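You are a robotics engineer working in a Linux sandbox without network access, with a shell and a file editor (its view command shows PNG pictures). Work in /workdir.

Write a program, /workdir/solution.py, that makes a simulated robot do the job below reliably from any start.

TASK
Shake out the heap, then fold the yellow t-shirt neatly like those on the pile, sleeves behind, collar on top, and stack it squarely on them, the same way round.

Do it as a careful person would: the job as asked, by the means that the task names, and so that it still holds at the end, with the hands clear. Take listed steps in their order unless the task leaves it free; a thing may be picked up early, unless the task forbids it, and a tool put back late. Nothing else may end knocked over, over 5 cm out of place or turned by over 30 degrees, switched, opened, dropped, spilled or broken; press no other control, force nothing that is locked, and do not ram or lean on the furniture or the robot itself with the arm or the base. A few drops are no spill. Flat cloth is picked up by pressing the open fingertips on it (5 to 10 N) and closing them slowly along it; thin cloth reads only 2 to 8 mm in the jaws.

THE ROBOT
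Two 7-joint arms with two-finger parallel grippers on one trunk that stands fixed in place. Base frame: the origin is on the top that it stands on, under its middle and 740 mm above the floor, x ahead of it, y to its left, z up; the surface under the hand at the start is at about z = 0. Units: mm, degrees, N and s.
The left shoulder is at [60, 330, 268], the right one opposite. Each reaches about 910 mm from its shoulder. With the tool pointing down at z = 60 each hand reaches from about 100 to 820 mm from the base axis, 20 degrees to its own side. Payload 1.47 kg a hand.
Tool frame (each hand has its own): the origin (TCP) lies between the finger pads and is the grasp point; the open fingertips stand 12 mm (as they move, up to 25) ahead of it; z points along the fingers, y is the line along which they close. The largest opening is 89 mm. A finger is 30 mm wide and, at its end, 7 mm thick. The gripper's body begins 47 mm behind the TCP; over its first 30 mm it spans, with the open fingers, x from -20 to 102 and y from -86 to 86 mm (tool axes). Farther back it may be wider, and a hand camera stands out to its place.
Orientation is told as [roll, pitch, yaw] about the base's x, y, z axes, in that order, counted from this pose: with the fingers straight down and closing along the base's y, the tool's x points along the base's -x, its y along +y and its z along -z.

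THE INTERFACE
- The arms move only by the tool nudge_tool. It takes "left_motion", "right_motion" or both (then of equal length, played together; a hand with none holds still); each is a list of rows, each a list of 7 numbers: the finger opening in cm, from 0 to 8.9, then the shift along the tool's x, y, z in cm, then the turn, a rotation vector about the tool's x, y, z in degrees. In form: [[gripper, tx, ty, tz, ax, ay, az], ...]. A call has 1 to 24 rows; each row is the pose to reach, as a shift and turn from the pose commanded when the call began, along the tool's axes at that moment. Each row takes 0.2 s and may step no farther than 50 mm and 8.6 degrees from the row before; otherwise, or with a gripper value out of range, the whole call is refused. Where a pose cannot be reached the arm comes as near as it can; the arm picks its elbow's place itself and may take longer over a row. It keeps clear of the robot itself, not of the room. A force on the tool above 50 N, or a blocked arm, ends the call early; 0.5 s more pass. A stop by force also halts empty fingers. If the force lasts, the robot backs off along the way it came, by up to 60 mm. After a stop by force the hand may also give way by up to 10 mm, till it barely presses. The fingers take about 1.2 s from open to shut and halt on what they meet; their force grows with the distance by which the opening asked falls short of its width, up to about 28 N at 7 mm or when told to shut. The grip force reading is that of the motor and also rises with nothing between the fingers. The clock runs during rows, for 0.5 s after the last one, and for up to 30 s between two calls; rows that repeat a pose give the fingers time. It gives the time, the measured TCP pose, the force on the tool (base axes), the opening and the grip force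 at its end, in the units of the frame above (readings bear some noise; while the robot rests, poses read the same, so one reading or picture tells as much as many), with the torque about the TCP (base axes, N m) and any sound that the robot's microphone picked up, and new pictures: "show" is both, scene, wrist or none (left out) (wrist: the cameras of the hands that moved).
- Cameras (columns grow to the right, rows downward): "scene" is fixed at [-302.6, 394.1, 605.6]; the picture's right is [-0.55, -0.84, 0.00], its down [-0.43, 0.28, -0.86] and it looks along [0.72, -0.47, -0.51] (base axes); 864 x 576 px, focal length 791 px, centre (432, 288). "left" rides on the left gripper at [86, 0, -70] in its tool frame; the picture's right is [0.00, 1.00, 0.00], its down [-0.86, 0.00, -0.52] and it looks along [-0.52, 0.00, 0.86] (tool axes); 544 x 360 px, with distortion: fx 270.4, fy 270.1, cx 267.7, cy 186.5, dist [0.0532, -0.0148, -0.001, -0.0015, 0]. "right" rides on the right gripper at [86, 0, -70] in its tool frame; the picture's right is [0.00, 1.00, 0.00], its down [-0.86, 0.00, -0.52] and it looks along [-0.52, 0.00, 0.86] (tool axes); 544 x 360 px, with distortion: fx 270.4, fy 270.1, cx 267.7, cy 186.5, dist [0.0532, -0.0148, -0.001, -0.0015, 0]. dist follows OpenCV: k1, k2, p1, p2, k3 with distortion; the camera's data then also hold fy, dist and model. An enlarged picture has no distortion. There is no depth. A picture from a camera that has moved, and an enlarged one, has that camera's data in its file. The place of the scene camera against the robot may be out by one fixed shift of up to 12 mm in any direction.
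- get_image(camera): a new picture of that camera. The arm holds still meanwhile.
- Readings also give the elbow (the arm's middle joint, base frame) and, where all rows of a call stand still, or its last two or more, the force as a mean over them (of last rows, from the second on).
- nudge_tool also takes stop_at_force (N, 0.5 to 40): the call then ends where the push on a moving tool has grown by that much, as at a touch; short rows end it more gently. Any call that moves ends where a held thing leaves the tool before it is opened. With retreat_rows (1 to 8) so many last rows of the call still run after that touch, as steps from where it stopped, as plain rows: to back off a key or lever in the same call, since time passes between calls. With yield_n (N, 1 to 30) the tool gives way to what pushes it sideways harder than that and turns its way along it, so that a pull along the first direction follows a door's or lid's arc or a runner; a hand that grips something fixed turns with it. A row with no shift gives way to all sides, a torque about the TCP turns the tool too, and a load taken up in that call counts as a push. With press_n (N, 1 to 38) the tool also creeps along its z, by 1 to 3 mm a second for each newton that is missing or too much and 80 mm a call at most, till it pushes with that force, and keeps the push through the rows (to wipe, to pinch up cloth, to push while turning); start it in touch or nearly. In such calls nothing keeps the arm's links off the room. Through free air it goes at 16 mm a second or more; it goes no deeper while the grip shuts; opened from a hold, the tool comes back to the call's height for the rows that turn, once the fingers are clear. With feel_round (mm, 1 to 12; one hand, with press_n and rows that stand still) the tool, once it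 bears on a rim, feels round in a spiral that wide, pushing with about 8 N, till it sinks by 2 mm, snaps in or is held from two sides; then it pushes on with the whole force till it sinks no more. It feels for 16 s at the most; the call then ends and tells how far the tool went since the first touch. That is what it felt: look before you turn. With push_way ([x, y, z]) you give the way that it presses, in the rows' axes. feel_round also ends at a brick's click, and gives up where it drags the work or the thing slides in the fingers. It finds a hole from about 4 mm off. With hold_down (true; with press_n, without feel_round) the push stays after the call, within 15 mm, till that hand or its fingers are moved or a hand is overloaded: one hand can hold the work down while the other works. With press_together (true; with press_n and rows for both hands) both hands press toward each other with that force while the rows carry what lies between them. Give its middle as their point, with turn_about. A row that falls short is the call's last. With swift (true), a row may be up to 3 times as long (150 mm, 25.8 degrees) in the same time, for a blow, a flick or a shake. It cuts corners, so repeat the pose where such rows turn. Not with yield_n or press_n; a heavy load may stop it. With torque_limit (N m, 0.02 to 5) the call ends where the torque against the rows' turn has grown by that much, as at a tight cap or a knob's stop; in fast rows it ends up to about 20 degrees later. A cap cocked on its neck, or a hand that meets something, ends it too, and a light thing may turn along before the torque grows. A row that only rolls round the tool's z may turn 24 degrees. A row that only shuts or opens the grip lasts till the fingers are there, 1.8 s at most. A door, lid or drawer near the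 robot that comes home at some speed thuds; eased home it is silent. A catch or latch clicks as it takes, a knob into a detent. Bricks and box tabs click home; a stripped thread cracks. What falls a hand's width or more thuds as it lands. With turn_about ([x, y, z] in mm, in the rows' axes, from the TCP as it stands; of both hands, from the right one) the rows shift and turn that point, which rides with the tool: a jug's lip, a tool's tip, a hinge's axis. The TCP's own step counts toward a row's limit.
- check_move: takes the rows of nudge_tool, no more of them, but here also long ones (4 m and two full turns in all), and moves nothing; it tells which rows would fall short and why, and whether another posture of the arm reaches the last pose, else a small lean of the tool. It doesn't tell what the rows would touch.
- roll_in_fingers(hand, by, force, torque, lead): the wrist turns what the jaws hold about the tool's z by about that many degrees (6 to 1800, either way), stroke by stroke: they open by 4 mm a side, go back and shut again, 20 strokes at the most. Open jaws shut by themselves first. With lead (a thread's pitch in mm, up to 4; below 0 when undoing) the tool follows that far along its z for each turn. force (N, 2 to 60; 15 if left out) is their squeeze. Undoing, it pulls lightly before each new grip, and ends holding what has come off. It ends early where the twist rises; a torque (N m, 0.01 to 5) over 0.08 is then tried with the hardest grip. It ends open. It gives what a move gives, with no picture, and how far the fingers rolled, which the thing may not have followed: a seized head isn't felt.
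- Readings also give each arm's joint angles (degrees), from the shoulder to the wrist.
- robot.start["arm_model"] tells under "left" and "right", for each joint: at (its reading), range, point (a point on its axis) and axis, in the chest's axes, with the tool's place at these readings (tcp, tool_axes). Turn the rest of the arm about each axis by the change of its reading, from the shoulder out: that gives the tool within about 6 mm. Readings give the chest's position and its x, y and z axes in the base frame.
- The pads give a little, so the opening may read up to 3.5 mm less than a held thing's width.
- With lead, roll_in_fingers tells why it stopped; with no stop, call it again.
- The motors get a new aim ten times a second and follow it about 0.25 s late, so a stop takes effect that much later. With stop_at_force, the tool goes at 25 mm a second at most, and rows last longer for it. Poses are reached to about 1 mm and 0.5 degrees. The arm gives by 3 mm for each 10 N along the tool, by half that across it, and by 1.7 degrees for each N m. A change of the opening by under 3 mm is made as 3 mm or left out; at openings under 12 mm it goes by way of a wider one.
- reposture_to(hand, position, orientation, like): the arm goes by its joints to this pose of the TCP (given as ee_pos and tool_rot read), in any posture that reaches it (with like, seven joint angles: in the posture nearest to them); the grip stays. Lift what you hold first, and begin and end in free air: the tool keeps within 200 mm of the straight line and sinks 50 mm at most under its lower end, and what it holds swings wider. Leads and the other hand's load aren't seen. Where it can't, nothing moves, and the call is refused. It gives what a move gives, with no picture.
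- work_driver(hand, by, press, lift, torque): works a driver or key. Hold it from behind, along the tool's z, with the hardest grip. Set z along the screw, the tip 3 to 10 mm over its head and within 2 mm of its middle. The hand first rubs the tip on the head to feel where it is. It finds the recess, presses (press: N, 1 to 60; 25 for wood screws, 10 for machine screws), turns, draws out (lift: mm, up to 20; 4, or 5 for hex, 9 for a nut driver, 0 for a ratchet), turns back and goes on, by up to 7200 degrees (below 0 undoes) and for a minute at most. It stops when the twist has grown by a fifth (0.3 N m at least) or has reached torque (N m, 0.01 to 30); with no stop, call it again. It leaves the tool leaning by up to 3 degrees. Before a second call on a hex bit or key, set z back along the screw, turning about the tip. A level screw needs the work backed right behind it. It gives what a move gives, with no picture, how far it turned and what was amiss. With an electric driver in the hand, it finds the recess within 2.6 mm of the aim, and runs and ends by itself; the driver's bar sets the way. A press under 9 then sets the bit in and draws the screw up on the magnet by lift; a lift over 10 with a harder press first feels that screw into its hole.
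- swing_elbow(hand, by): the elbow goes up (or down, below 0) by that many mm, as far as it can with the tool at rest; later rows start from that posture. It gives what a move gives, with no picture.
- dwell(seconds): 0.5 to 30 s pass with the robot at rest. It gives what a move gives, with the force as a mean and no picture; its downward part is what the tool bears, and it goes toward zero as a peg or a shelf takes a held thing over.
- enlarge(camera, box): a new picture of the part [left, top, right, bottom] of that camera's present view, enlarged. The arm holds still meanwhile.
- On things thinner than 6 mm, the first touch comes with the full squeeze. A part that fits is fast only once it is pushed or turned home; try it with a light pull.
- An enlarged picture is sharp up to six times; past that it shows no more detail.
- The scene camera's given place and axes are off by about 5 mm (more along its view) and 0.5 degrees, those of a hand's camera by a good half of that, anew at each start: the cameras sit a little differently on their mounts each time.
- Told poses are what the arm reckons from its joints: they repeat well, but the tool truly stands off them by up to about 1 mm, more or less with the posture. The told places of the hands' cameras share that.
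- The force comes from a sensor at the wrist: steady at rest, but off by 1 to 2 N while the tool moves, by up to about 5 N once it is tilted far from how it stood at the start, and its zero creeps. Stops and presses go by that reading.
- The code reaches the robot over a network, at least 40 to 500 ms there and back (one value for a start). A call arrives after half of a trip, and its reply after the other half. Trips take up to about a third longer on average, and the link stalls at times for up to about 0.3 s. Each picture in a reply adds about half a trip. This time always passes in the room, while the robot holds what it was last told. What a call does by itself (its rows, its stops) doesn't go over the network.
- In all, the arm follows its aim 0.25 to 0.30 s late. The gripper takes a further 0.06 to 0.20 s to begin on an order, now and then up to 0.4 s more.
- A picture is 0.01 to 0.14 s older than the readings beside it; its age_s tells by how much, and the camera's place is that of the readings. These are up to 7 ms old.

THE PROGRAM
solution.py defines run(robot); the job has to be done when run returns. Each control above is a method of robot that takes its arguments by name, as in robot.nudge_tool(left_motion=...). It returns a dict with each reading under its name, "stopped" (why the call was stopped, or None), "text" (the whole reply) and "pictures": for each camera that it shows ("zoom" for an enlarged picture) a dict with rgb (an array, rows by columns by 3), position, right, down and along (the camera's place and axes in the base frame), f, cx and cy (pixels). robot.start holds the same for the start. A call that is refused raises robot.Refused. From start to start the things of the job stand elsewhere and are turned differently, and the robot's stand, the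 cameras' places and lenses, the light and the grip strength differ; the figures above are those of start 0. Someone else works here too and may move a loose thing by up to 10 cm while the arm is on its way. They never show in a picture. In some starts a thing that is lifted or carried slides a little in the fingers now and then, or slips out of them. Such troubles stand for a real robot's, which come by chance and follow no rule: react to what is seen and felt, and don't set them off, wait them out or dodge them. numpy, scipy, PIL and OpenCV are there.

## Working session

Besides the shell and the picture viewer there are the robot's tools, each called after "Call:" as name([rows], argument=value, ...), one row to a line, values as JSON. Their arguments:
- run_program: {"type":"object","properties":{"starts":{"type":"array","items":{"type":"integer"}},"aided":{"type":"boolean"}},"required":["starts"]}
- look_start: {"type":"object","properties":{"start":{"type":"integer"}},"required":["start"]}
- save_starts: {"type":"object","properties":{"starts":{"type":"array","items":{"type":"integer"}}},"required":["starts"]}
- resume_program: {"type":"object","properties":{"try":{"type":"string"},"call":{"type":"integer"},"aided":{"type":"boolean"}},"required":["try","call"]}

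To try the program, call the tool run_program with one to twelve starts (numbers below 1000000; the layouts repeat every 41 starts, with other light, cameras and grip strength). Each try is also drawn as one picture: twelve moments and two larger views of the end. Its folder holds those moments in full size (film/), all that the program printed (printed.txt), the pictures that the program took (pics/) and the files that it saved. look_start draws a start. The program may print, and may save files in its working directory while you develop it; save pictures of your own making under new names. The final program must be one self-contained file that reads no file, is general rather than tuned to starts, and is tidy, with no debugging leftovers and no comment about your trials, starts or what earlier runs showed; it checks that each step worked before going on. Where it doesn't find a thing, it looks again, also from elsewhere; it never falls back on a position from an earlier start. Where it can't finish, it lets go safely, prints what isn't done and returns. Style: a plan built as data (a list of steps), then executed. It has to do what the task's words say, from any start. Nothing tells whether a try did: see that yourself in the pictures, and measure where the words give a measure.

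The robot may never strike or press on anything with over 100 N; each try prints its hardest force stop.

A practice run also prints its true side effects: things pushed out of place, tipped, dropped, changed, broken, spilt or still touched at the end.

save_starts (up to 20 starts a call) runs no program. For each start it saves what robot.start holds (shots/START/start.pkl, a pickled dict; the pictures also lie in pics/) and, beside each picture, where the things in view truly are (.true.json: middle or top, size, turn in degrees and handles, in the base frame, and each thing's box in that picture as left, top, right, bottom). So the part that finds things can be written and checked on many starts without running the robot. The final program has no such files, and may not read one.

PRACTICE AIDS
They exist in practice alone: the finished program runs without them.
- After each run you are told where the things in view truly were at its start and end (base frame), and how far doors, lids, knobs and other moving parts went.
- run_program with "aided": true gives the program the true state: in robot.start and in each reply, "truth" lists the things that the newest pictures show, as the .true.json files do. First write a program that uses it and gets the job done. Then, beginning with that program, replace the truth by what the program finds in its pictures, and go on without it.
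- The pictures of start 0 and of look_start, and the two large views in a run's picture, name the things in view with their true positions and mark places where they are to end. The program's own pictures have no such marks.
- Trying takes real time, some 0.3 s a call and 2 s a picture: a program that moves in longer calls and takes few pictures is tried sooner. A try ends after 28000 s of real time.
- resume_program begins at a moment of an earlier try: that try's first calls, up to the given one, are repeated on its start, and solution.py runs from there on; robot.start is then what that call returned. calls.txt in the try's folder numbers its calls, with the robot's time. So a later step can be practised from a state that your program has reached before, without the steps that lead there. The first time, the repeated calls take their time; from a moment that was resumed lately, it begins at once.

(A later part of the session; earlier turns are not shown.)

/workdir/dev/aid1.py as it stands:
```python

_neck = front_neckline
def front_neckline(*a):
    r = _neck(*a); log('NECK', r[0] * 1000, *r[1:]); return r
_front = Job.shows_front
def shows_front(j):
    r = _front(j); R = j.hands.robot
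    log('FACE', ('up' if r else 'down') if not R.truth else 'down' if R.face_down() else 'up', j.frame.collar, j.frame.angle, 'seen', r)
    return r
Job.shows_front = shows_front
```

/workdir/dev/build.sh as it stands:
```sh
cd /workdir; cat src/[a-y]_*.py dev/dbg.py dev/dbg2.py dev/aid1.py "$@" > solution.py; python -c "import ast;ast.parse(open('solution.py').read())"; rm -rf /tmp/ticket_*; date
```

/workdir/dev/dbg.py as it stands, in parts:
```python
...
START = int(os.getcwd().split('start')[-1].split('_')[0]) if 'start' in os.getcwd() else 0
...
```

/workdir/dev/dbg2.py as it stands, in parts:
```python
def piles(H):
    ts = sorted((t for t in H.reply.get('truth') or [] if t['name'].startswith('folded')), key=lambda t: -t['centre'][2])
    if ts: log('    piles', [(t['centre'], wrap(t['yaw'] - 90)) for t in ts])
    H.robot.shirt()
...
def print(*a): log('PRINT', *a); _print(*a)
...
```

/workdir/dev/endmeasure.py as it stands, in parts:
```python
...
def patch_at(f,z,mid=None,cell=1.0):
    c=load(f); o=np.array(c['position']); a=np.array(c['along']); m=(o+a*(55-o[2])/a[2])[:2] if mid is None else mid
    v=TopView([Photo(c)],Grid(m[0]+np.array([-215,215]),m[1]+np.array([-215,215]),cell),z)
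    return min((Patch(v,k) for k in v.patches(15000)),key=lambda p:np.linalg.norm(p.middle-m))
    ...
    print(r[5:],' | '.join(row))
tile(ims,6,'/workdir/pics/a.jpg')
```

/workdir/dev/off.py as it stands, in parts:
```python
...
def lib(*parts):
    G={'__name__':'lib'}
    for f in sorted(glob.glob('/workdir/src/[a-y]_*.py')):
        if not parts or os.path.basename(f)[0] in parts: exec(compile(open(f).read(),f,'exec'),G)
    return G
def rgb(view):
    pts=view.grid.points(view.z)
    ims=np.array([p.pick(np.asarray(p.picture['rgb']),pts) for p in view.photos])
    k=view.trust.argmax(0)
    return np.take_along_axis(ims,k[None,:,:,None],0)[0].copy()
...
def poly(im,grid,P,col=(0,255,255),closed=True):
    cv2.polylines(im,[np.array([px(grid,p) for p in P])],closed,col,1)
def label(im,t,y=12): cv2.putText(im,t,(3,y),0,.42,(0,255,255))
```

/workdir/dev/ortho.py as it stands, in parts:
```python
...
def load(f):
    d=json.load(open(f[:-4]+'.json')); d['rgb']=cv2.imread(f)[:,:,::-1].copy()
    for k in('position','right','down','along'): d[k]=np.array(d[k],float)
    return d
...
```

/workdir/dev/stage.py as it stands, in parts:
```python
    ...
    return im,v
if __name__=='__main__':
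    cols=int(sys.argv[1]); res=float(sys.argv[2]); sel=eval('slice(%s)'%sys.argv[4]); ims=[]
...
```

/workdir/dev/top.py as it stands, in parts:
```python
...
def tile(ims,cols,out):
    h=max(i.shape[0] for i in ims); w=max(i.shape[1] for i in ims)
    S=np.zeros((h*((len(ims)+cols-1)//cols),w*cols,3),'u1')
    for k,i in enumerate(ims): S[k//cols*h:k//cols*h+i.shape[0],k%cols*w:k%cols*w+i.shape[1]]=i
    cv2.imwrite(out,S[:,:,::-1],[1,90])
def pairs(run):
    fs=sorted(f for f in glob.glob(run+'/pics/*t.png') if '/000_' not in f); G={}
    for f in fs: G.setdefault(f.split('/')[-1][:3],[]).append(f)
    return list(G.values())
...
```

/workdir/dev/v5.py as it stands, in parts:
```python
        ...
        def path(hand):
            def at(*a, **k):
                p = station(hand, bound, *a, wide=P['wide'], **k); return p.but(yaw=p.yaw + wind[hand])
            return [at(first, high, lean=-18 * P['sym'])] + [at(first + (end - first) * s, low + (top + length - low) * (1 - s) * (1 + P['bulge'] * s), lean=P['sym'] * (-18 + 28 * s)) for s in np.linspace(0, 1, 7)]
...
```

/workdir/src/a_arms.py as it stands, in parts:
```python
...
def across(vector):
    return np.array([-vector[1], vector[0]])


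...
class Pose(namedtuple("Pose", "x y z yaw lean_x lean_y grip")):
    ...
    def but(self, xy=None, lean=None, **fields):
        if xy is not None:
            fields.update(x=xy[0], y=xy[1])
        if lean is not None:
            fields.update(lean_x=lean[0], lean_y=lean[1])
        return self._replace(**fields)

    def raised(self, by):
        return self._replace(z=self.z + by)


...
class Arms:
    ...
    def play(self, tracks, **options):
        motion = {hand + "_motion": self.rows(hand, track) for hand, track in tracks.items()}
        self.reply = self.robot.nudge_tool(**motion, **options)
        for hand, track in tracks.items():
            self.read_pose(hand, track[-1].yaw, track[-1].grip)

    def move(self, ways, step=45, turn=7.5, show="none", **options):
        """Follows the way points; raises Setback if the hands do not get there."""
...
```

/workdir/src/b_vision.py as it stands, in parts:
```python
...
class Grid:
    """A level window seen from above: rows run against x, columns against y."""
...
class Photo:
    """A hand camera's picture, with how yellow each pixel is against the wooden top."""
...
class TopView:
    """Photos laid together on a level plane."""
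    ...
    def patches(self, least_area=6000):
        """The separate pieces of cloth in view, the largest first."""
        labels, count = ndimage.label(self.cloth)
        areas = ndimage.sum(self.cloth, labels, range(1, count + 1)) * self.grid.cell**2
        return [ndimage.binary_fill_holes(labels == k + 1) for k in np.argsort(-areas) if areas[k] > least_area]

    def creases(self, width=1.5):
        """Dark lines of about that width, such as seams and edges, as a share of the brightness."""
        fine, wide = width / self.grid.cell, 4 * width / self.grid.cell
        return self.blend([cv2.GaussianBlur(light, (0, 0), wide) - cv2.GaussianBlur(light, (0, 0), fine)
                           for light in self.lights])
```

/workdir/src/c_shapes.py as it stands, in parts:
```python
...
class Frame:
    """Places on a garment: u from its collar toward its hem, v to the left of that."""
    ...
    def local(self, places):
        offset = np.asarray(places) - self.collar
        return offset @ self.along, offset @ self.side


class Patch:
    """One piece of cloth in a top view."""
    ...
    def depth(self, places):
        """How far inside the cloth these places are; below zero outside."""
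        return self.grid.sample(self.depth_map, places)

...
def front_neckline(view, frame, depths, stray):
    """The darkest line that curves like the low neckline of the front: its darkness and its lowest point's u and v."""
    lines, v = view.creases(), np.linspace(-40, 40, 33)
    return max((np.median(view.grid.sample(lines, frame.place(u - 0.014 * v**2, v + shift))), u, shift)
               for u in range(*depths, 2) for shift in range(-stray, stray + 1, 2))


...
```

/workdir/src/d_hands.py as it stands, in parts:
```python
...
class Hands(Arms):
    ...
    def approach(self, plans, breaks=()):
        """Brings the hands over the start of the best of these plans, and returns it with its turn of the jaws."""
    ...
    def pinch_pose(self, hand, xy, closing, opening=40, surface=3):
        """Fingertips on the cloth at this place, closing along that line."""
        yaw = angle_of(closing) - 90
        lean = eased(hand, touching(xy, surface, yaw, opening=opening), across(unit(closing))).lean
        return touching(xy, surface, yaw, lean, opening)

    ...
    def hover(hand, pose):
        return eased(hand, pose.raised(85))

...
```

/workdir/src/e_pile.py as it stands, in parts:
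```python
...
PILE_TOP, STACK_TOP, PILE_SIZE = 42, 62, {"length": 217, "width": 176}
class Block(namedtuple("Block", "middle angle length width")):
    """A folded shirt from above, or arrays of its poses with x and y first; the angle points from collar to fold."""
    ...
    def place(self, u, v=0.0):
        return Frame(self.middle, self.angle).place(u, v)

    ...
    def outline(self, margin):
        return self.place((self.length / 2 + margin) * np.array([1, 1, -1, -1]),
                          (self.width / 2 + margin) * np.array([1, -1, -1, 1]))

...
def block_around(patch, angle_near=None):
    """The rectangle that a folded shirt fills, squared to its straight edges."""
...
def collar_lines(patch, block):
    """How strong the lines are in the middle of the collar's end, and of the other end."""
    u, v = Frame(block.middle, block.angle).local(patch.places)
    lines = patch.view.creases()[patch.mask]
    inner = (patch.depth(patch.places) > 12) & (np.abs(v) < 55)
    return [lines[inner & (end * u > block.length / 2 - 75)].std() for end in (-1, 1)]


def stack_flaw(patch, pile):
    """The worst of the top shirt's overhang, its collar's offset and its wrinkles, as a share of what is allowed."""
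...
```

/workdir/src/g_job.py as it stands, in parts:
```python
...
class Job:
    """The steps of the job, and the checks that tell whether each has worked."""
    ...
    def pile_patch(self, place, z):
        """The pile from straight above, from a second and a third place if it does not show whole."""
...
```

```bash
cd /workdir && cat dev/off.py; cat dev/simall.sh; cat dev/edit.py; nproc
```

```text
import sys,glob,json,os
sys.path.insert(0,'/workdir/dev')
from top import load,pairs,tile
import numpy as np,cv2
def lib(*parts):
    G={'__name__':'lib'}
    for f in sorted(glob.glob('/workdir/src/[a-y]_*.py')):
        if not parts or os.path.basename(f)[0] in parts: exec(compile(open(f).read(),f,'exec'),G)
    return G
def rgb(view):
    pts=view.grid.points(view.z)
    ims=np.array([p.pick(np.asarray(p.picture['rgb']),pts) for p in view.photos])
    k=view.trust.argmax(0)
    return np.take_along_axis(ims,k[None,:,:,None],0)[0].copy()
def px(grid,p): 
    i=(grid.corner-np.asarray(p)[:2])/grid.cell
    return int(round(i[1])),int(round(i[0]))
def outline(im,mask,col=(255,0,0)):
    cs,_=cv2.findContours(mask.astype('u1'),cv2.RETR_LIST,cv2.CHAIN_APPROX_NONE); cv2.drawContours(im,cs,-1,col,1)
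def poly(im,grid,P,col=(0,255,255),closed=True):
    cv2.polylines(im,[np.array([px(grid,p) for p in P])],closed,col,1)
def label(im,t,y=12): cv2.putText(im,t,(3,y),0,.42,(0,255,255))
cd /workdir
CASES=${CASES:-"4 151,-535,9 up;8 66,-511,8 down;9 176,-593,17 up;0 305,506,182 up;1 279,573,214 down;2 386,479,147 down"}
IFS=';'; for c in $CASES; do IFS=' '; set -- $c; python dev/sim.py $1 $2 $3 >/dev/null; echo "--- $c"; grep -E "$PAT" /tmp/f_start$1/log.txt | cut -c1-${W:-200}; done
def sub(p, *pairs):
    s=open('/workdir/'+p).read()
    for old,new in pairs:
        assert s.count(old)==1,(p,old,s.count(old))
        s=s.replace(old,new)
    open('/workdir/'+p,'w').write(s)
2
```

Call:
save_starts(starts=[260,267,34,38,137,61])

```text
shots/260: start.pkl, pics/000_scene.true.json, pics/000_right.true.json, pics/000_left.true.json
shots/267: start.pkl, pics/000_scene.true.json, pics/000_right.true.json, pics/000_left.true.json
shots/34: start.pkl, pics/000_scene.true.json, pics/000_right.true.json, pics/000_left.true.json
shots/38: start.pkl, pics/000_scene.true.json, pics/000_right.true.json, pics/000_left.true.json
shots/137: start.pkl, pics/000_scene.true.json, pics/000_right.true.json, pics/000_left.true.json
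shots/61: start.pkl, pics/000_scene.true.json, pics/000_right.true.json, pics/000_left.true.json
```

```bash
cd /workdir && cat > dev/creasemap.py <<'EOF'
import sys,re; sys.path.insert(0,'/workdir/dev')
from off import *
G=lib(); G.pop('__name__'); globals().update(G)
def patch_at(f,z,mid=None,cell=1.5):
    c=load(f); o=np.array(c['position']); a=np.array(c['along']); m=(o+a*(55-o[2])/a[2])[:2] if mid is None else mid
    v=TopView([Photo(c)],Grid(m[0]+np.array([-150,150]),m[1]+np.array([-135,135]),cell),z)
    return min((Patch(v,k) for k in v.patches(15000)),key=lambda p:np.linalg.norm(p.middle-m))
def case(r):
    P=pairs(r); k=max(i for i,p in enumerate(P) if len(p)==2); j=max(i for i in range(k) if len(P[i])==1)
    bare=patch_at(P[j][0],42); pile=block_around(bare,0); near,far=collar_lines(bare,pile); pile=pile._replace(angle=pile.angle+180*(far>near),**PILE_SIZE)
    return pile,patch_at(P[k+1][0],62,pile.middle)
if __name__=='__main__':
  ims=[]
  for r in sys.argv[1:]:
    try: pile,p=case(r)
    except Exception: continue
    fr=Frame(pile.middle,pile.angle); d,nu,nv=front_neckline(p.view,fr,(-82,-10),50)
    u,v=fr.local(p.places); C=p.view.creases(3); c=C[p.mask]
    body=(p.depth(p.places)>20)&(u>nu+18); top=body&(c>=np.percentile(c[body],98))
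    print(r[5:].ljust(14),'pile',np.round(pile.middle,1),round(pile.angle,1),'abs98 %.3f dark98 %.3f max %.3f'%(np.percentile(np.abs(c[body]),98),np.percentile(c[body],98),c[body].max()),'at u %.0f v %.0f'%(np.median(u[top]),np.median(v[top])),'neck',nu,nv)
    im=rgb(p.view); im=np.clip(im*(160/np.percentile(im,90)),0,255).astype('u1'); m=np.clip(128-C*1000,0,255).astype('u1'); m[~p.mask]=0
    im=cv2.resize(np.hstack([im,np.dstack([m]*3)]),None,fx=1.25,fy=1.25); label(im,r[5:]); ims.append(im)
  tile(ims,4,'/workdir/pics/a.jpg')
EOF
python dev/creasemap.py runs/050_start{260,267,269,274,262,266,259} runs/049_start{34,35,38,40,32,36} runs/046_start137 runs/045_start{61,62,66} runs/046_start142 runs/046_start123 runs/047_start176
```

```text
050_start260   pile [351.3 244.2] 183.9 abs98 0.055 dark98 0.051 max 0.141 at u 65 v 50 neck -46 18
050_start267   pile [360.1 251.9] 182.9 abs98 0.051 dark98 0.047 max 0.128 at u 76 v -46 neck -46 -16
050_start269   pile [ 323.2 -242.2] -7.2 abs98 0.046 dark98 0.045 max 0.079 at u 12 v -33 neck -58 2
050_start274   pile [ 361.4 -246.9] -2.2 abs98 0.060 dark98 0.021 max 0.034 at u 27 v 7 neck -60 8
050_start262   pile [ 321.2 -253. ] -3.6 abs98 0.038 dark98 0.031 max 0.062 at u 10 v -41 neck -54 6
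050_start266   pile [357.6 248.4] 183.0 abs98 0.033 dark98 0.027 max 0.040 at u 52 v 38 neck -56 0
050_start259   pile [358.9 248.9] 183.8 abs98 0.035 dark98 0.027 max 0.042 at u 3 v -14 neck -38 2
049_start34    pile [354.  248.3] 182.3 abs98 0.045 dark98 0.042 max 0.092 at u 6 v -51 neck -54 -2
049_start35    pile [350.4 250.5] 181.1 abs98 0.050 dark98 0.047 max 0.077 at u 28 v 44 neck -64 4
049_start38    pile [351.2 247.5] 182.9 abs98 0.049 dark98 0.042 max 0.076 at u 77 v 53 neck -42 12
049_start40    pile [ 326.3 -251.2] -4.7 abs98 0.040 dark98 0.035 max 0.062 at u 84 v -41 neck -36 2
049_start32    pile [ 362.4 -241.1] -0.2 abs98 0.040 dark98 0.030 max 0.051 at u 32 v -39 neck -52 6
049_start36    pile [335.7 247.3] 185.0 abs98 0.035 dark98 0.029 max 0.046 at u 48 v 43 neck -52 -4
046_start137   pile [349.7 248.3] 183.8 abs98 0.063 dark98 0.055 max 0.152 at u 10 v -58 neck -56 -22
045_start61    pile [360.3 252.5] 183.1 abs98 0.070 dark98 0.070 max 0.101 at u 55 v 11 neck -40 2
045_start62    pile [357.3 245.2] 183.4 abs98 0.051 dark98 0.051 max 0.067 at u 53 v -21 neck -52 6
045_start66    pile [353.4 248.5] 181.9 abs98 0.050 dark98 0.049 max 0.074 at u 49 v -24 neck -48 2
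046_start142   pile [355.5 247.1] 183.2 abs98 0.036 dark98 0.033 max 0.052 at u 79 v -13 neck -60 -32
046_start123   pile [357.2 251.7] 183.9 abs98 0.037 dark98 0.036 max 0.058 at u 88 v -49 neck -60 -8
047_start176   pile [353.4 246.6] 183.0 abs98 0.034 dark98 0.031 max 0.049 at u 71 v 41 neck -58 18
```

View /workdir/pics/a.jpg

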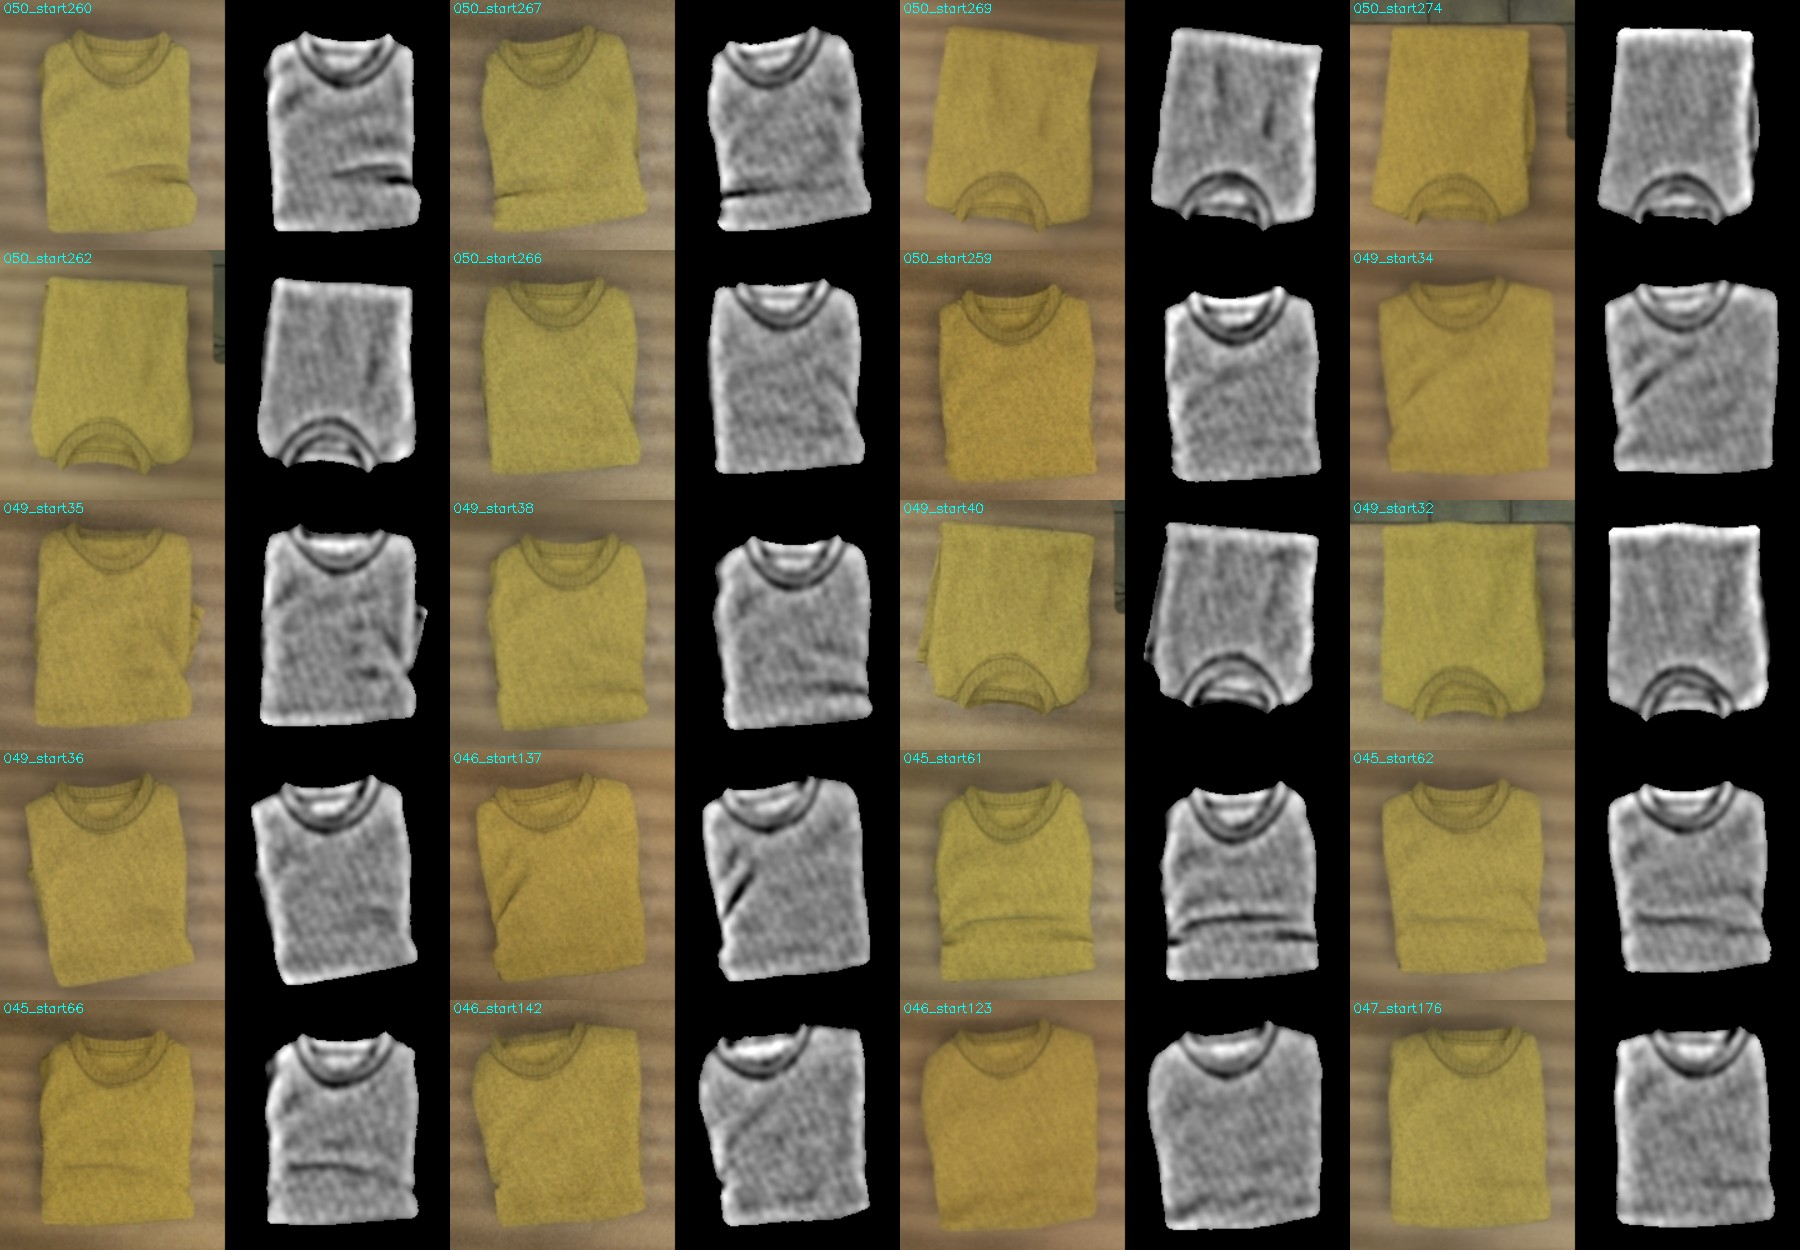

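```bash
cd /workdir && cat > dev/tug.py <<'EOF'

PILES = {260: ([351.3, 244.2], 183.9), 267: ([360.1, 251.9], 182.9), 34: ([354., 248.3], 182.3), 137: ([349.7, 248.3], 183.8), 38: ([351.2, 247.5], 182.9), 61: ([360.3, 252.5], 183.1)}
def crease(j):
    p = j.pile_patch(j.pile.middle, STACK_TOP); piles(j.hands)
    fr = Frame(j.pile.middle, j.pile.angle); d, nu, nv = front_neckline(p.view, fr, (-82, -10), 50)
    u, v = fr.local(p.places); c = p.view.creases(3)[p.mask]
    body = (p.depth(p.places) > 20) & (u > nu + 18); top = body & (c >= np.percentile(c[body], 98))
    ru, rv = fr.local(p.rim)
    print('crease 98 %.3f max %.3f at %.0f %.0f neck %d %d flaw %.2f' % (np.percentile(c[body], 98), c[body].max(), np.median(u[top]), np.median(v[top]), nu, nv, stack_flaw(p, j.pile)), 'u', round(ru.min()), round(ru.max()), 'v', round(rv.min()), round(rv.max()))
    return p, np.median(u[top]), np.median(v[top]), c[body].max()
def tug(H, hand, spot, shift, force, opening=14):
    poses = [H.pinch_pose(hand, spot, closing, opening, STACK_TOP - 6) for closing in (across(shift), shift)]
    way = H.approach([{hand: [pose, pose.but(xy=pose.xy + shift)]} for pose in poses])[hand]
    H.move({hand: [way[0].raised(25), way[0]]}, step=35)
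    pose = H.pose[hand]
    H.play({hand: [pose, pose, pose, *(pose.but(xy=pose.xy + s * shift) for s in (0.25, 0.5, 0.75, 1, 1))]}, press_n=force)
    H.move({hand: [H.pose[hand].raised(15), H.hover(hand, H.pose[hand])]})
def _run(robot):
    j = Job(robot); j.pile_hand = 'left'; m, a = PILES[START]; j.pile = Block(np.array(m), a, **PILE_SIZE)
    p, cu, cv, mx = crease(j); side = np.sign(cv)
    for k in range(ROUNDS):
        tug(j.hands, 'left', j.pile.place(U, side * V), -SHIFT * j.pile.along, FORCE)
        p, cu, cv, mx = crease(j)
EOF
cat > /tmp/par.py <<'EOF'
U, V, SHIFT, FORCE, ROUNDS = -55, 62, 10, 3, 2
EOF
bash dev/build.sh dev/tug.py /tmp/par.py
```

```text
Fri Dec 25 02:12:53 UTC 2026
```

Call:
resume_program(try="050_start260", call=144, aided=true)

```text
start 260: the program ran to its end; ended at 403 s after 16 calls; force stops 0; side effects: tee pile was pushed out of place; picture: runs/052_start260/film.png
truly, at the start (base frame, mm): yellow t-shirt middle [209.0, 48.0, 32.0], its own corners (two of the hem, then the upper outer ends) [[213.0, -31.0, 1.0], [204.0, 41.0, 1.0], [307.0, 97.0, 1.0], [132.0, -7.0, 1.0]], the middle of its top edge [231.0, 132.0, 5.0], 21% lying open; folded yellow t-shirt middle [298.0, 502.0, 31.0], turned -90.0 degrees; folded yellow t-shirt middle [309.0, 505.0, 10.0], turned -92.0 degrees
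truly, at the end (base frame, mm): yellow t-shirt middle [321.0, 245.0, 57.0], its own corners (two of the hem, then the upper outer ends) [[395.0, 293.0, 47.0], [377.0, 208.0, 48.0], [346.0, 208.0, 57.0], [342.0, 292.0, 58.0]], the middle of its top edge [457.0, 241.0, 43.0], 29% lying open; folded yellow t-shirt middle [348.0, 248.0, 31.0], turned -86.0 degrees; folded yellow t-shirt middle [358.0, 252.0, 10.0], turned -90.0 degrees
crease 98 0.053 max 0.140 at 64 50 neck -46 16 flaw 0.92 u -115 128 v -86 95
crease 98 0.044 max 0.139 at 66 51 neck -48 14 flaw 0.90 u -116 127 v -85 95
crease 98 0.046 max 0.146 at 66 48 neck -48 14 flaw 0.92 u -117 128 v -85 94
```

```bash
cd /workdir && cut -c1-220 runs/052_start260/log.txt; cat > /tmp/w.py <<'EOF'
import sys; sys.path.insert(0,'/workdir/dev')
from creasemap import *
exec(open('/workdir/dev/tug.py').read().split('def crease')[0])
ims=[]
for r in sys.argv[1:]:
    m,a=PILES[int(r.split('start')[1])]; pile=Block(np.array(m),a,229,189)
    for p in [p for p in pairs(r) if len(p)==1]:
        try: q=patch_at(p[0],60,pile.middle,0.8)
        except Exception: continue
        im=rgb(q.view); im=np.clip(im*(170/np.percentile(im,90)),0,255).astype('u1'); poly(im,q.grid,pile.outline(0),(255,0,0)); label(im,r[5:]+' '+p[0].split('/')[-1][:3]); ims.append(im)
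tile(ims,min(5,len(ims)),'/workdir/pics/a.jpg')
EOF
python /tmp/w.py runs/052_start260
```

```text
#1 [1039s t=375.2] repos {'like': [7, -1, 0, 89, 8, 119, -162]}  | l [395, 251, 400] [0, 28, 9] F[0.1, 0.5, -0.3] w88.3 e106 j12,-1,-5,89,8,119,-162
#2 [1040s t=376.2] nudge {'show': 'wrist'}  | l [395, 251, 400] [0, 28, 9] F[0.1, 0.3, -0.3] w88.3 e106 j12,-1,-5,89,8,119,-162
    piles [([348.0, 248.0, 31.0], -176.0)]
    truth [[395.0, 293.0, 47.0], [377.0, 208.0, 50.0], [345.0, 208.0, 57.0], [341.0, 292.0, 58.0]] box [[224.0, 324.0, 65.0], [234.0, 155.0, 69.0], [446.0, 160.0, 48.0], [447.0, 329.0, 47.0]] neck [454.0, 239.0, 43.0] op
NECK 63.1 -46 16
NECK 63.1 -46 16
PRINT crease 98 0.053 max 0.140 at 64 50 neck -46 16 flaw 0.92 u -115 128 v -86 95
#4 [1041s t=379.1] nudge {'swift': True}  | l [410, 186, 167] [0, 0, 4] F[0.5, 0.4, 0.3] w14.0 e42 j12,-13,10,141,3,52,-156
#5 [1043s t=380.6] nudge   | l [411, 186, 80] [0, 0, 4] F[0.4, 0.4, 0.5] w14.0 e99 j12,-2,10,147,1,35,-155
#6 [1053s t=383.1] nudge {'press_n': 3}  | l [421, 187, 72] [0, 0, 4] F[-0.4, 0.3, 1.4] w14.0 e113 j12,1,10,145,0,34,-155
#7 [1057s t=384.6] nudge   | l [420, 186, 156] [0, 0, 4] F[0.1, 0.3, -0.3] w14.0 e57 j12,-10,10,141,2,49,-156
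#8 [1059s t=387.2] repos {'like': [7, -1, 0, 89, 8, 119, -162]}  | l [395, 251, 400] [0, 28, 9] F[-0.2, 0.2, 0.2] w14.0 e106 j6,-1,1,89,8,119,-162
#9 [1061s t=389.3] nudge {'show': 'wrist'}  | l [395, 251, 400] [0, 28, 9] F[0.3, 0.3, -0.5] w88.8 e107 j6,-1,1,89,8,119,-162
    piles [([348.0, 248.0, 31.0], -176.0)]
    truth [[395.0, 293.0, 47.0], [377.0, 208.0, 49.0], [346.0, 208.0, 57.0], [342.0, 292.0, 58.0]] box [[224.0, 324.0, 65.0], [234.0, 154.0, 68.0], [448.0, 162.0, 48.0], [447.0, 330.0, 47.0]] neck [456.0, 241.0, 43.0] op
NECK 64.3 -48 14
NECK 64.3 -48 14
PRINT crease 98 0.044 max 0.139 at 66 51 neck -48 14 flaw 0.90 u -116 127 v -85 95
#11 [1063s t=392.2] nudge {'swift': True}  | l [410, 186, 166] [0, 0, 4] F[0.3, 0.2, 0.1] w14.0 e42 j12,-13,10,142,3,51,-156
#12 [1067s t=393.7] nudge   | l [411, 186, 81] [0, 0, 4] F[0.2, 0.5, 0.2] w14.0 e99 j12,-2,10,147,0,35,-154
#13 [1082s t=396.1] nudge {'press_n': 3}  | l [421, 187, 72] [0, 0, 4] F[-0.2, 0.4, 1.0] w14.0 e113 j12,1,10,145,0,34,-154
#14 [1087s t=397.6] nudge   | l [421, 187, 157] [0, 0, 4] F[0.4, 0.4, 0.2] w14.0 e57 j12,-10,9,140,2,50,-156
#15 [1088s t=400.1] repos {'like': [7, -1, 0, 89, 8, 119, -162]}  | l [395, 251, 400] [0, 28, 8] F[0.4, 0.4, -0.7] w14.0 e106 j6,-1,1,89,8,119,-162
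#16 [1090s t=402.2] nudge {'show': 'wrist'}  | l [395, 251, 400] [0, 28, 9] F[0.2, 0.4, -0.5] w88.8 e106 j6,-1,1,89,8,119,-162
    piles [([348.0, 248.0, 31.0], -176.0)]
    truth [[395.0, 293.0, 47.0], [377.0, 208.0, 48.0], [346.0, 208.0, 57.0], [342.0, 292.0, 58.0]] box [[224.0, 324.0, 65.0], [234.0, 154.0, 68.0], [448.0, 162.0, 47.0], [448.0, 330.0, 47.0]] neck [457.0, 241.0, 43.0] op
NECK 61.6 -48 14
NECK 61.6 -48 14
PRINT crease 98 0.046 max 0.146 at 66 48 neck -48 14 flaw 0.92 u -117 128 v -85 94
END
```

View /workdir/pics/a.jpg

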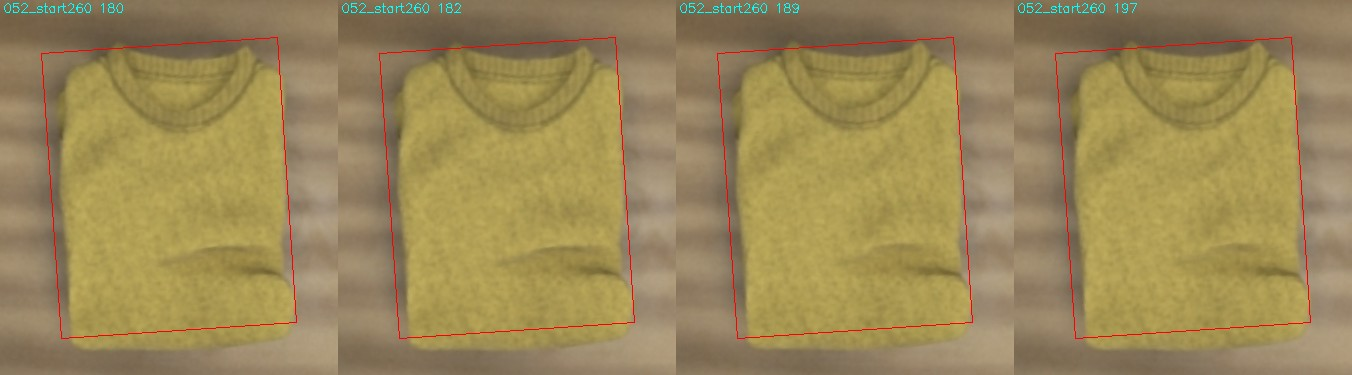

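```bash
cd /workdir && sed -i 's/STACK_TOP - 6) for closing/PILE_TOP + 7) for closing/; s/\[pose, pose, pose, \*(pose/[pose, pose, pose, pose, *(pose/' dev/tug.py && cat > /tmp/par.py <<'EOF'
U, V, SHIFT, FORCE, ROUNDS = -45, 62, 16, 7, 2
EOF
bash dev/build.sh dev/tug.py /tmp/par.py
```

```text
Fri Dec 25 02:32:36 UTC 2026
```

Call:
resume_program(try="050_start260", call=144, aided=true)

```text
start 260: the program ran to its end; ended at 403 s after 16 calls; force stops 0; side effects: tee pile was pushed out of place; picture: runs/053_start260/film.png
truly, at the start (base frame, mm): yellow t-shirt middle [209.0, 48.0, 32.0], its own corners (two of the hem, then the upper outer ends) [[213.0, -31.0, 1.0], [204.0, 41.0, 1.0], [307.0, 97.0, 1.0], [132.0, -7.0, 1.0]], the middle of its top edge [231.0, 132.0, 5.0], 21% lying open; folded yellow t-shirt middle [298.0, 502.0, 31.0], turned -90.0 degrees; folded yellow t-shirt middle [309.0, 505.0, 10.0], turned -92.0 degrees
truly, at the end (base frame, mm): yellow t-shirt middle [328.0, 243.0, 56.0], its own corners (two of the hem, then the upper outer ends) [[396.0, 292.0, 45.0], [379.0, 207.0, 48.0], [356.0, 205.0, 55.0], [344.0, 290.0, 58.0]], the middle of its top edge [467.0, 244.0, 40.0], 29% lying open; folded yellow t-shirt middle [349.0, 248.0, 31.0], turned -86.0 degrees; folded yellow t-shirt middle [358.0, 252.0, 10.0], turned -90.0 degrees
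crease 98 0.052 max 0.144 at 65 50 neck -46 16 flaw 0.90 u -115 127 v -86 95
crease 98 0.037 max 0.076 at -23 39 neck -54 12 flaw 0.88 u -118 127 v -84 95
crease 98 0.044 max 0.105 at -32 -42 neck -60 10 flaw 0.72 u -120 124 v -84 96
```

```bash
cd /workdir && r=$(ls -d runs/05*_start260 | tail -1); grep -E "press_n|truth|piles" $r/log.txt | cut -c1-250; python /tmp/w.py $r
```

```text
    piles [([348.0, 248.0, 31.0], -176.0), ([358.0, 252.0, 10.0], -180.0)]
    truth [[395.0, 293.0, 47.0], [377.0, 208.0, 50.0], [345.0, 208.0, 57.0], [341.0, 292.0, 58.0]] box [[224.0, 324.0, 65.0], [234.0, 155.0, 69.0], [446.0, 160.0, 48.0], [447.0, 329.0, 47.0]] neck [454.0, 239.0, 43.0] open 0.3 top 84.0
#6 [22s t=383.2] nudge {'press_n': 7}  | l [416, 185, 71] [0, 0, 4] F[-3.4, -0.2, 6.6] w14.0 e111 j12,0,10,146,0,33,-154
    piles [([349.0, 248.0, 31.0], -176.0), ([358.0, 252.0, 10.0], -180.0)]
    truth [[396.0, 292.0, 46.0], [377.0, 208.0, 48.0], [352.0, 207.0, 56.0], [343.0, 291.0, 57.0]] box [[226.0, 322.0, 69.0], [234.0, 153.0, 66.0], [455.0, 163.0, 46.0], [448.0, 331.0, 47.0]] neck [462.0, 242.0, 43.0] open 0.3 top 83.0
#13 [51s t=396.4] nudge {'press_n': 7}  | l [416, 186, 71] [0, 0, 4] F[-3.5, -0.4, 6.4] w13.2 e111 j12,0,10,146,0,34,-154
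    piles [([349.0, 248.0, 31.0], -176.0), ([358.0, 252.0, 10.0], -180.0)]
    truth [[396.0, 292.0, 45.0], [379.0, 207.0, 48.0], [356.0, 205.0, 55.0], [344.0, 290.0, 58.0]] box [[232.0, 321.0, 65.0], [238.0, 152.0, 68.0], [464.0, 165.0, 42.0], [449.0, 332.0, 46.0]] neck [467.0, 244.0, 40.0] open 0.3 top 82.0
```

View /workdir/pics/a.jpg

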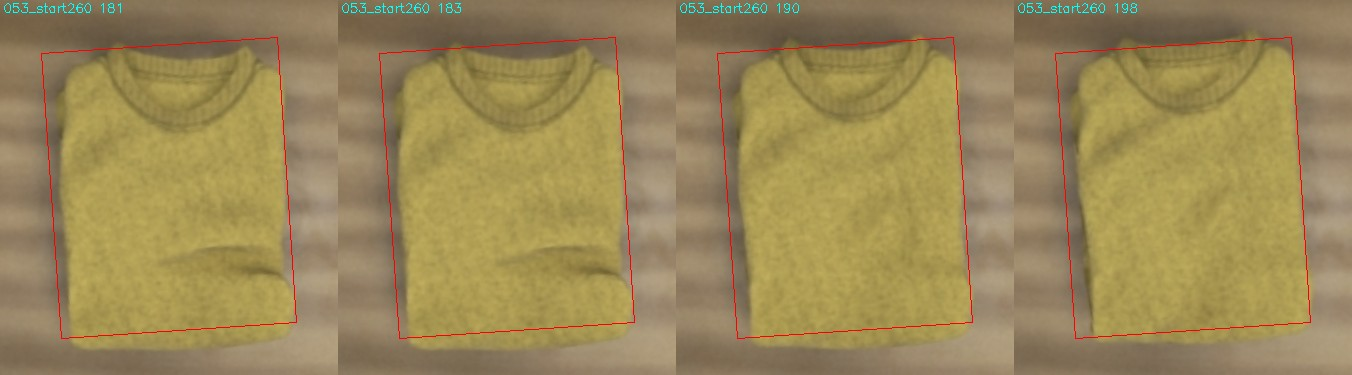

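```bash
cd /workdir && for r in runs/046_* runs/047_*; do echo -n "$r "; grep "truth" $r/log.txt | tail -1 | sed 's/.*box//' ; done
```

```text
runs/046_start123  [[238.0, 335.0, 70.0], [252.0, 152.0, 45.0], [475.0, 152.0, 36.0], [453.0, 359.0, 31.0]] neck [480.0, 263.0, 36.0] open 0.4 top 82.0
runs/046_start124  [[234.0, 321.0, 64.0], [258.0, 153.0, 74.0], [474.0, 167.0, 44.0], [446.0, 361.0, 28.0]] neck [471.0, 277.0, 38.0] open 0.3 top 78.0
runs/046_start126  [[241.0, 336.0, 67.0], [250.0, 156.0, 45.0], [468.0, 145.0, 30.0], [458.0, 361.0, 37.0]] neck [475.0, 263.0, 29.0] open 0.4 top 77.0
runs/046_start128  [[239.0, 320.0, 63.0], [244.0, 159.0, 61.0], [470.0, 155.0, 33.0], [461.0, 352.0, 43.0]] neck [476.0, 253.0, 32.0] open 0.3 top 80.0
runs/046_start129  [[245.0, 333.0, 65.0], [247.0, 155.0, 72.0], [468.0, 139.0, 29.0], [457.0, 364.0, 37.0]] neck [477.0, 256.0, 28.0] open 0.3 top 75.0
runs/046_start130  [[248.0, 341.0, 61.0], [266.0, 156.0, 48.0], [473.0, 156.0, 22.0], [474.0, 361.0, 37.0]] neck [481.0, 265.0, 21.0] open 0.3 top 74.0
runs/046_start135  [[245.0, 328.0, 59.0], [244.0, 157.0, 74.0], [464.0, 146.0, 34.0], [462.0, 335.0, 47.0]] neck [474.0, 236.0, 39.0] open 0.3 top 76.0
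runs/046_start136  [[246.0, 336.0, 70.0], [260.0, 156.0, 67.0], [474.0, 171.0, 46.0], [453.0, 360.0, 39.0]] neck [477.0, 263.0, 42.0] open 0.3 top 76.0
runs/046_start137  [[229.0, 319.0, 67.0], [252.0, 152.0, 65.0], [470.0, 171.0, 39.0], [444.0, 350.0, 45.0]] neck [465.0, 272.0, 43.0] open 0.3 top 78.0
runs/046_start138  [[245.0, 329.0, 68.0], [258.0, 150.0, 68.0], [473.0, 156.0, 45.0], [453.0, 353.0, 35.0]] neck [475.0, 255.0, 37.0] open 0.3 top 77.0
runs/046_start142  [[236.0, 325.0, 59.0], [257.0, 155.0, 66.0], [472.0, 161.0, 44.0], [469.0, 338.0, 32.0]] neck [469.0, 282.0, 36.0] open 0.3 top 79.0
runs/046_start143  [[260.0, 339.0, 54.0], [265.0, 156.0, 68.0], [489.0, 172.0, 37.0], [462.0, 357.0, 33.0]] neck [484.0, 252.0, 33.0] open 0.3 top 76.0
runs/047_start164  [[193.0, 576.0, 64.0], [203.0, 406.0, 70.0], [427.0, 418.0, 42.0], [415.0, 597.0, 43.0]] neck [429.0, 509.0, 41.0] open 0.3 top 77.0
runs/047_start165  [[163.0, 492.0, 60.0], [250.0, 347.0, 68.0], [439.0, 453.0, 50.0], [338.0, 614.0, 42.0]] neck [399.0, 534.0, 43.0] open 0.3 top 75.0
runs/047_start166  [[246.0, 507.0, 77.0], [432.0, 394.0, 34.0], [522.0, 547.0, 34.0], [337.0, 658.0, 59.0]] neck [472.0, 463.0, 23.0] open 0.3 top 80.0
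runs/047_start167  [[223.0, 502.0, 67.0], [438.0, 447.0, 41.0], [474.0, 632.0, 52.0], [262.0, 669.0, 69.0]] neck [467.0, 543.0, 42.0] open 0.3 top 77.0
runs/047_start168  [[272.0, -622.0, 60.0], [248.0, -440.0, 63.0], [31.0, -477.0, 53.0], [76.0, -658.0, 37.0]] neck [39.0, -559.0, 41.0] open 0.3 top 75.0
runs/047_start169  [[191.0, 570.0, 70.0], [298.0, 421.0, 58.0], [478.0, 552.0, 45.0], [355.0, 700.0, 36.0]] neck [427.0, 634.0, 43.0] open 0.3 top 76.0
runs/047_start171  [[139.0, 424.0, 59.0], [338.0, 361.0, 44.0], [401.0, 500.0, 41.0], [186.0, 601.0, 68.0]] neck [376.0, 450.0, 43.0] open 0.3 top 78.0
runs/047_start176  [[244.0, 473.0, 66.0], [432.0, 354.0, 41.0], [530.0, 502.0, 43.0], [345.0, 626.0, 60.0]] neck [484.0, 413.0, 41.0] open 0.3 top 78.0
runs/047_start182  [[198.0, -448.0, 61.0], [-13.0, -408.0, 52.0], [-35.0, -612.0, 50.0], [166.0, -622.0, 52.0]] neck [-38.0, -500.0, 41.0] open 0.3 top 78.0
runs/047_start183  [[232.0, 598.0, 63.0], [251.0, 426.0, 64.0], [478.0, 453.0, 40.0], [450.0, 630.0, 41.0]] neck [474.0, 534.0, 35.0] open 0.3 top 77.0
runs/047_start188  [[288.0, -43.0, 9.0], [465.0, -150.0, 14.0], [544.0, 118.0, 4.0], [463.0, 153.0, 11.0]] neck [539.0, 57.0, 7.0] open 0.4 top 43.0
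runs/047_start193  [[232.0, -522.0, 58.0], [7.0, -463.0, 44.0], [-23.0, -659.0, 42.0], [185.0, -693.0, 72.0]] neck [-16.0, -555.0, 30.0] open 0.3 top 75.0
```

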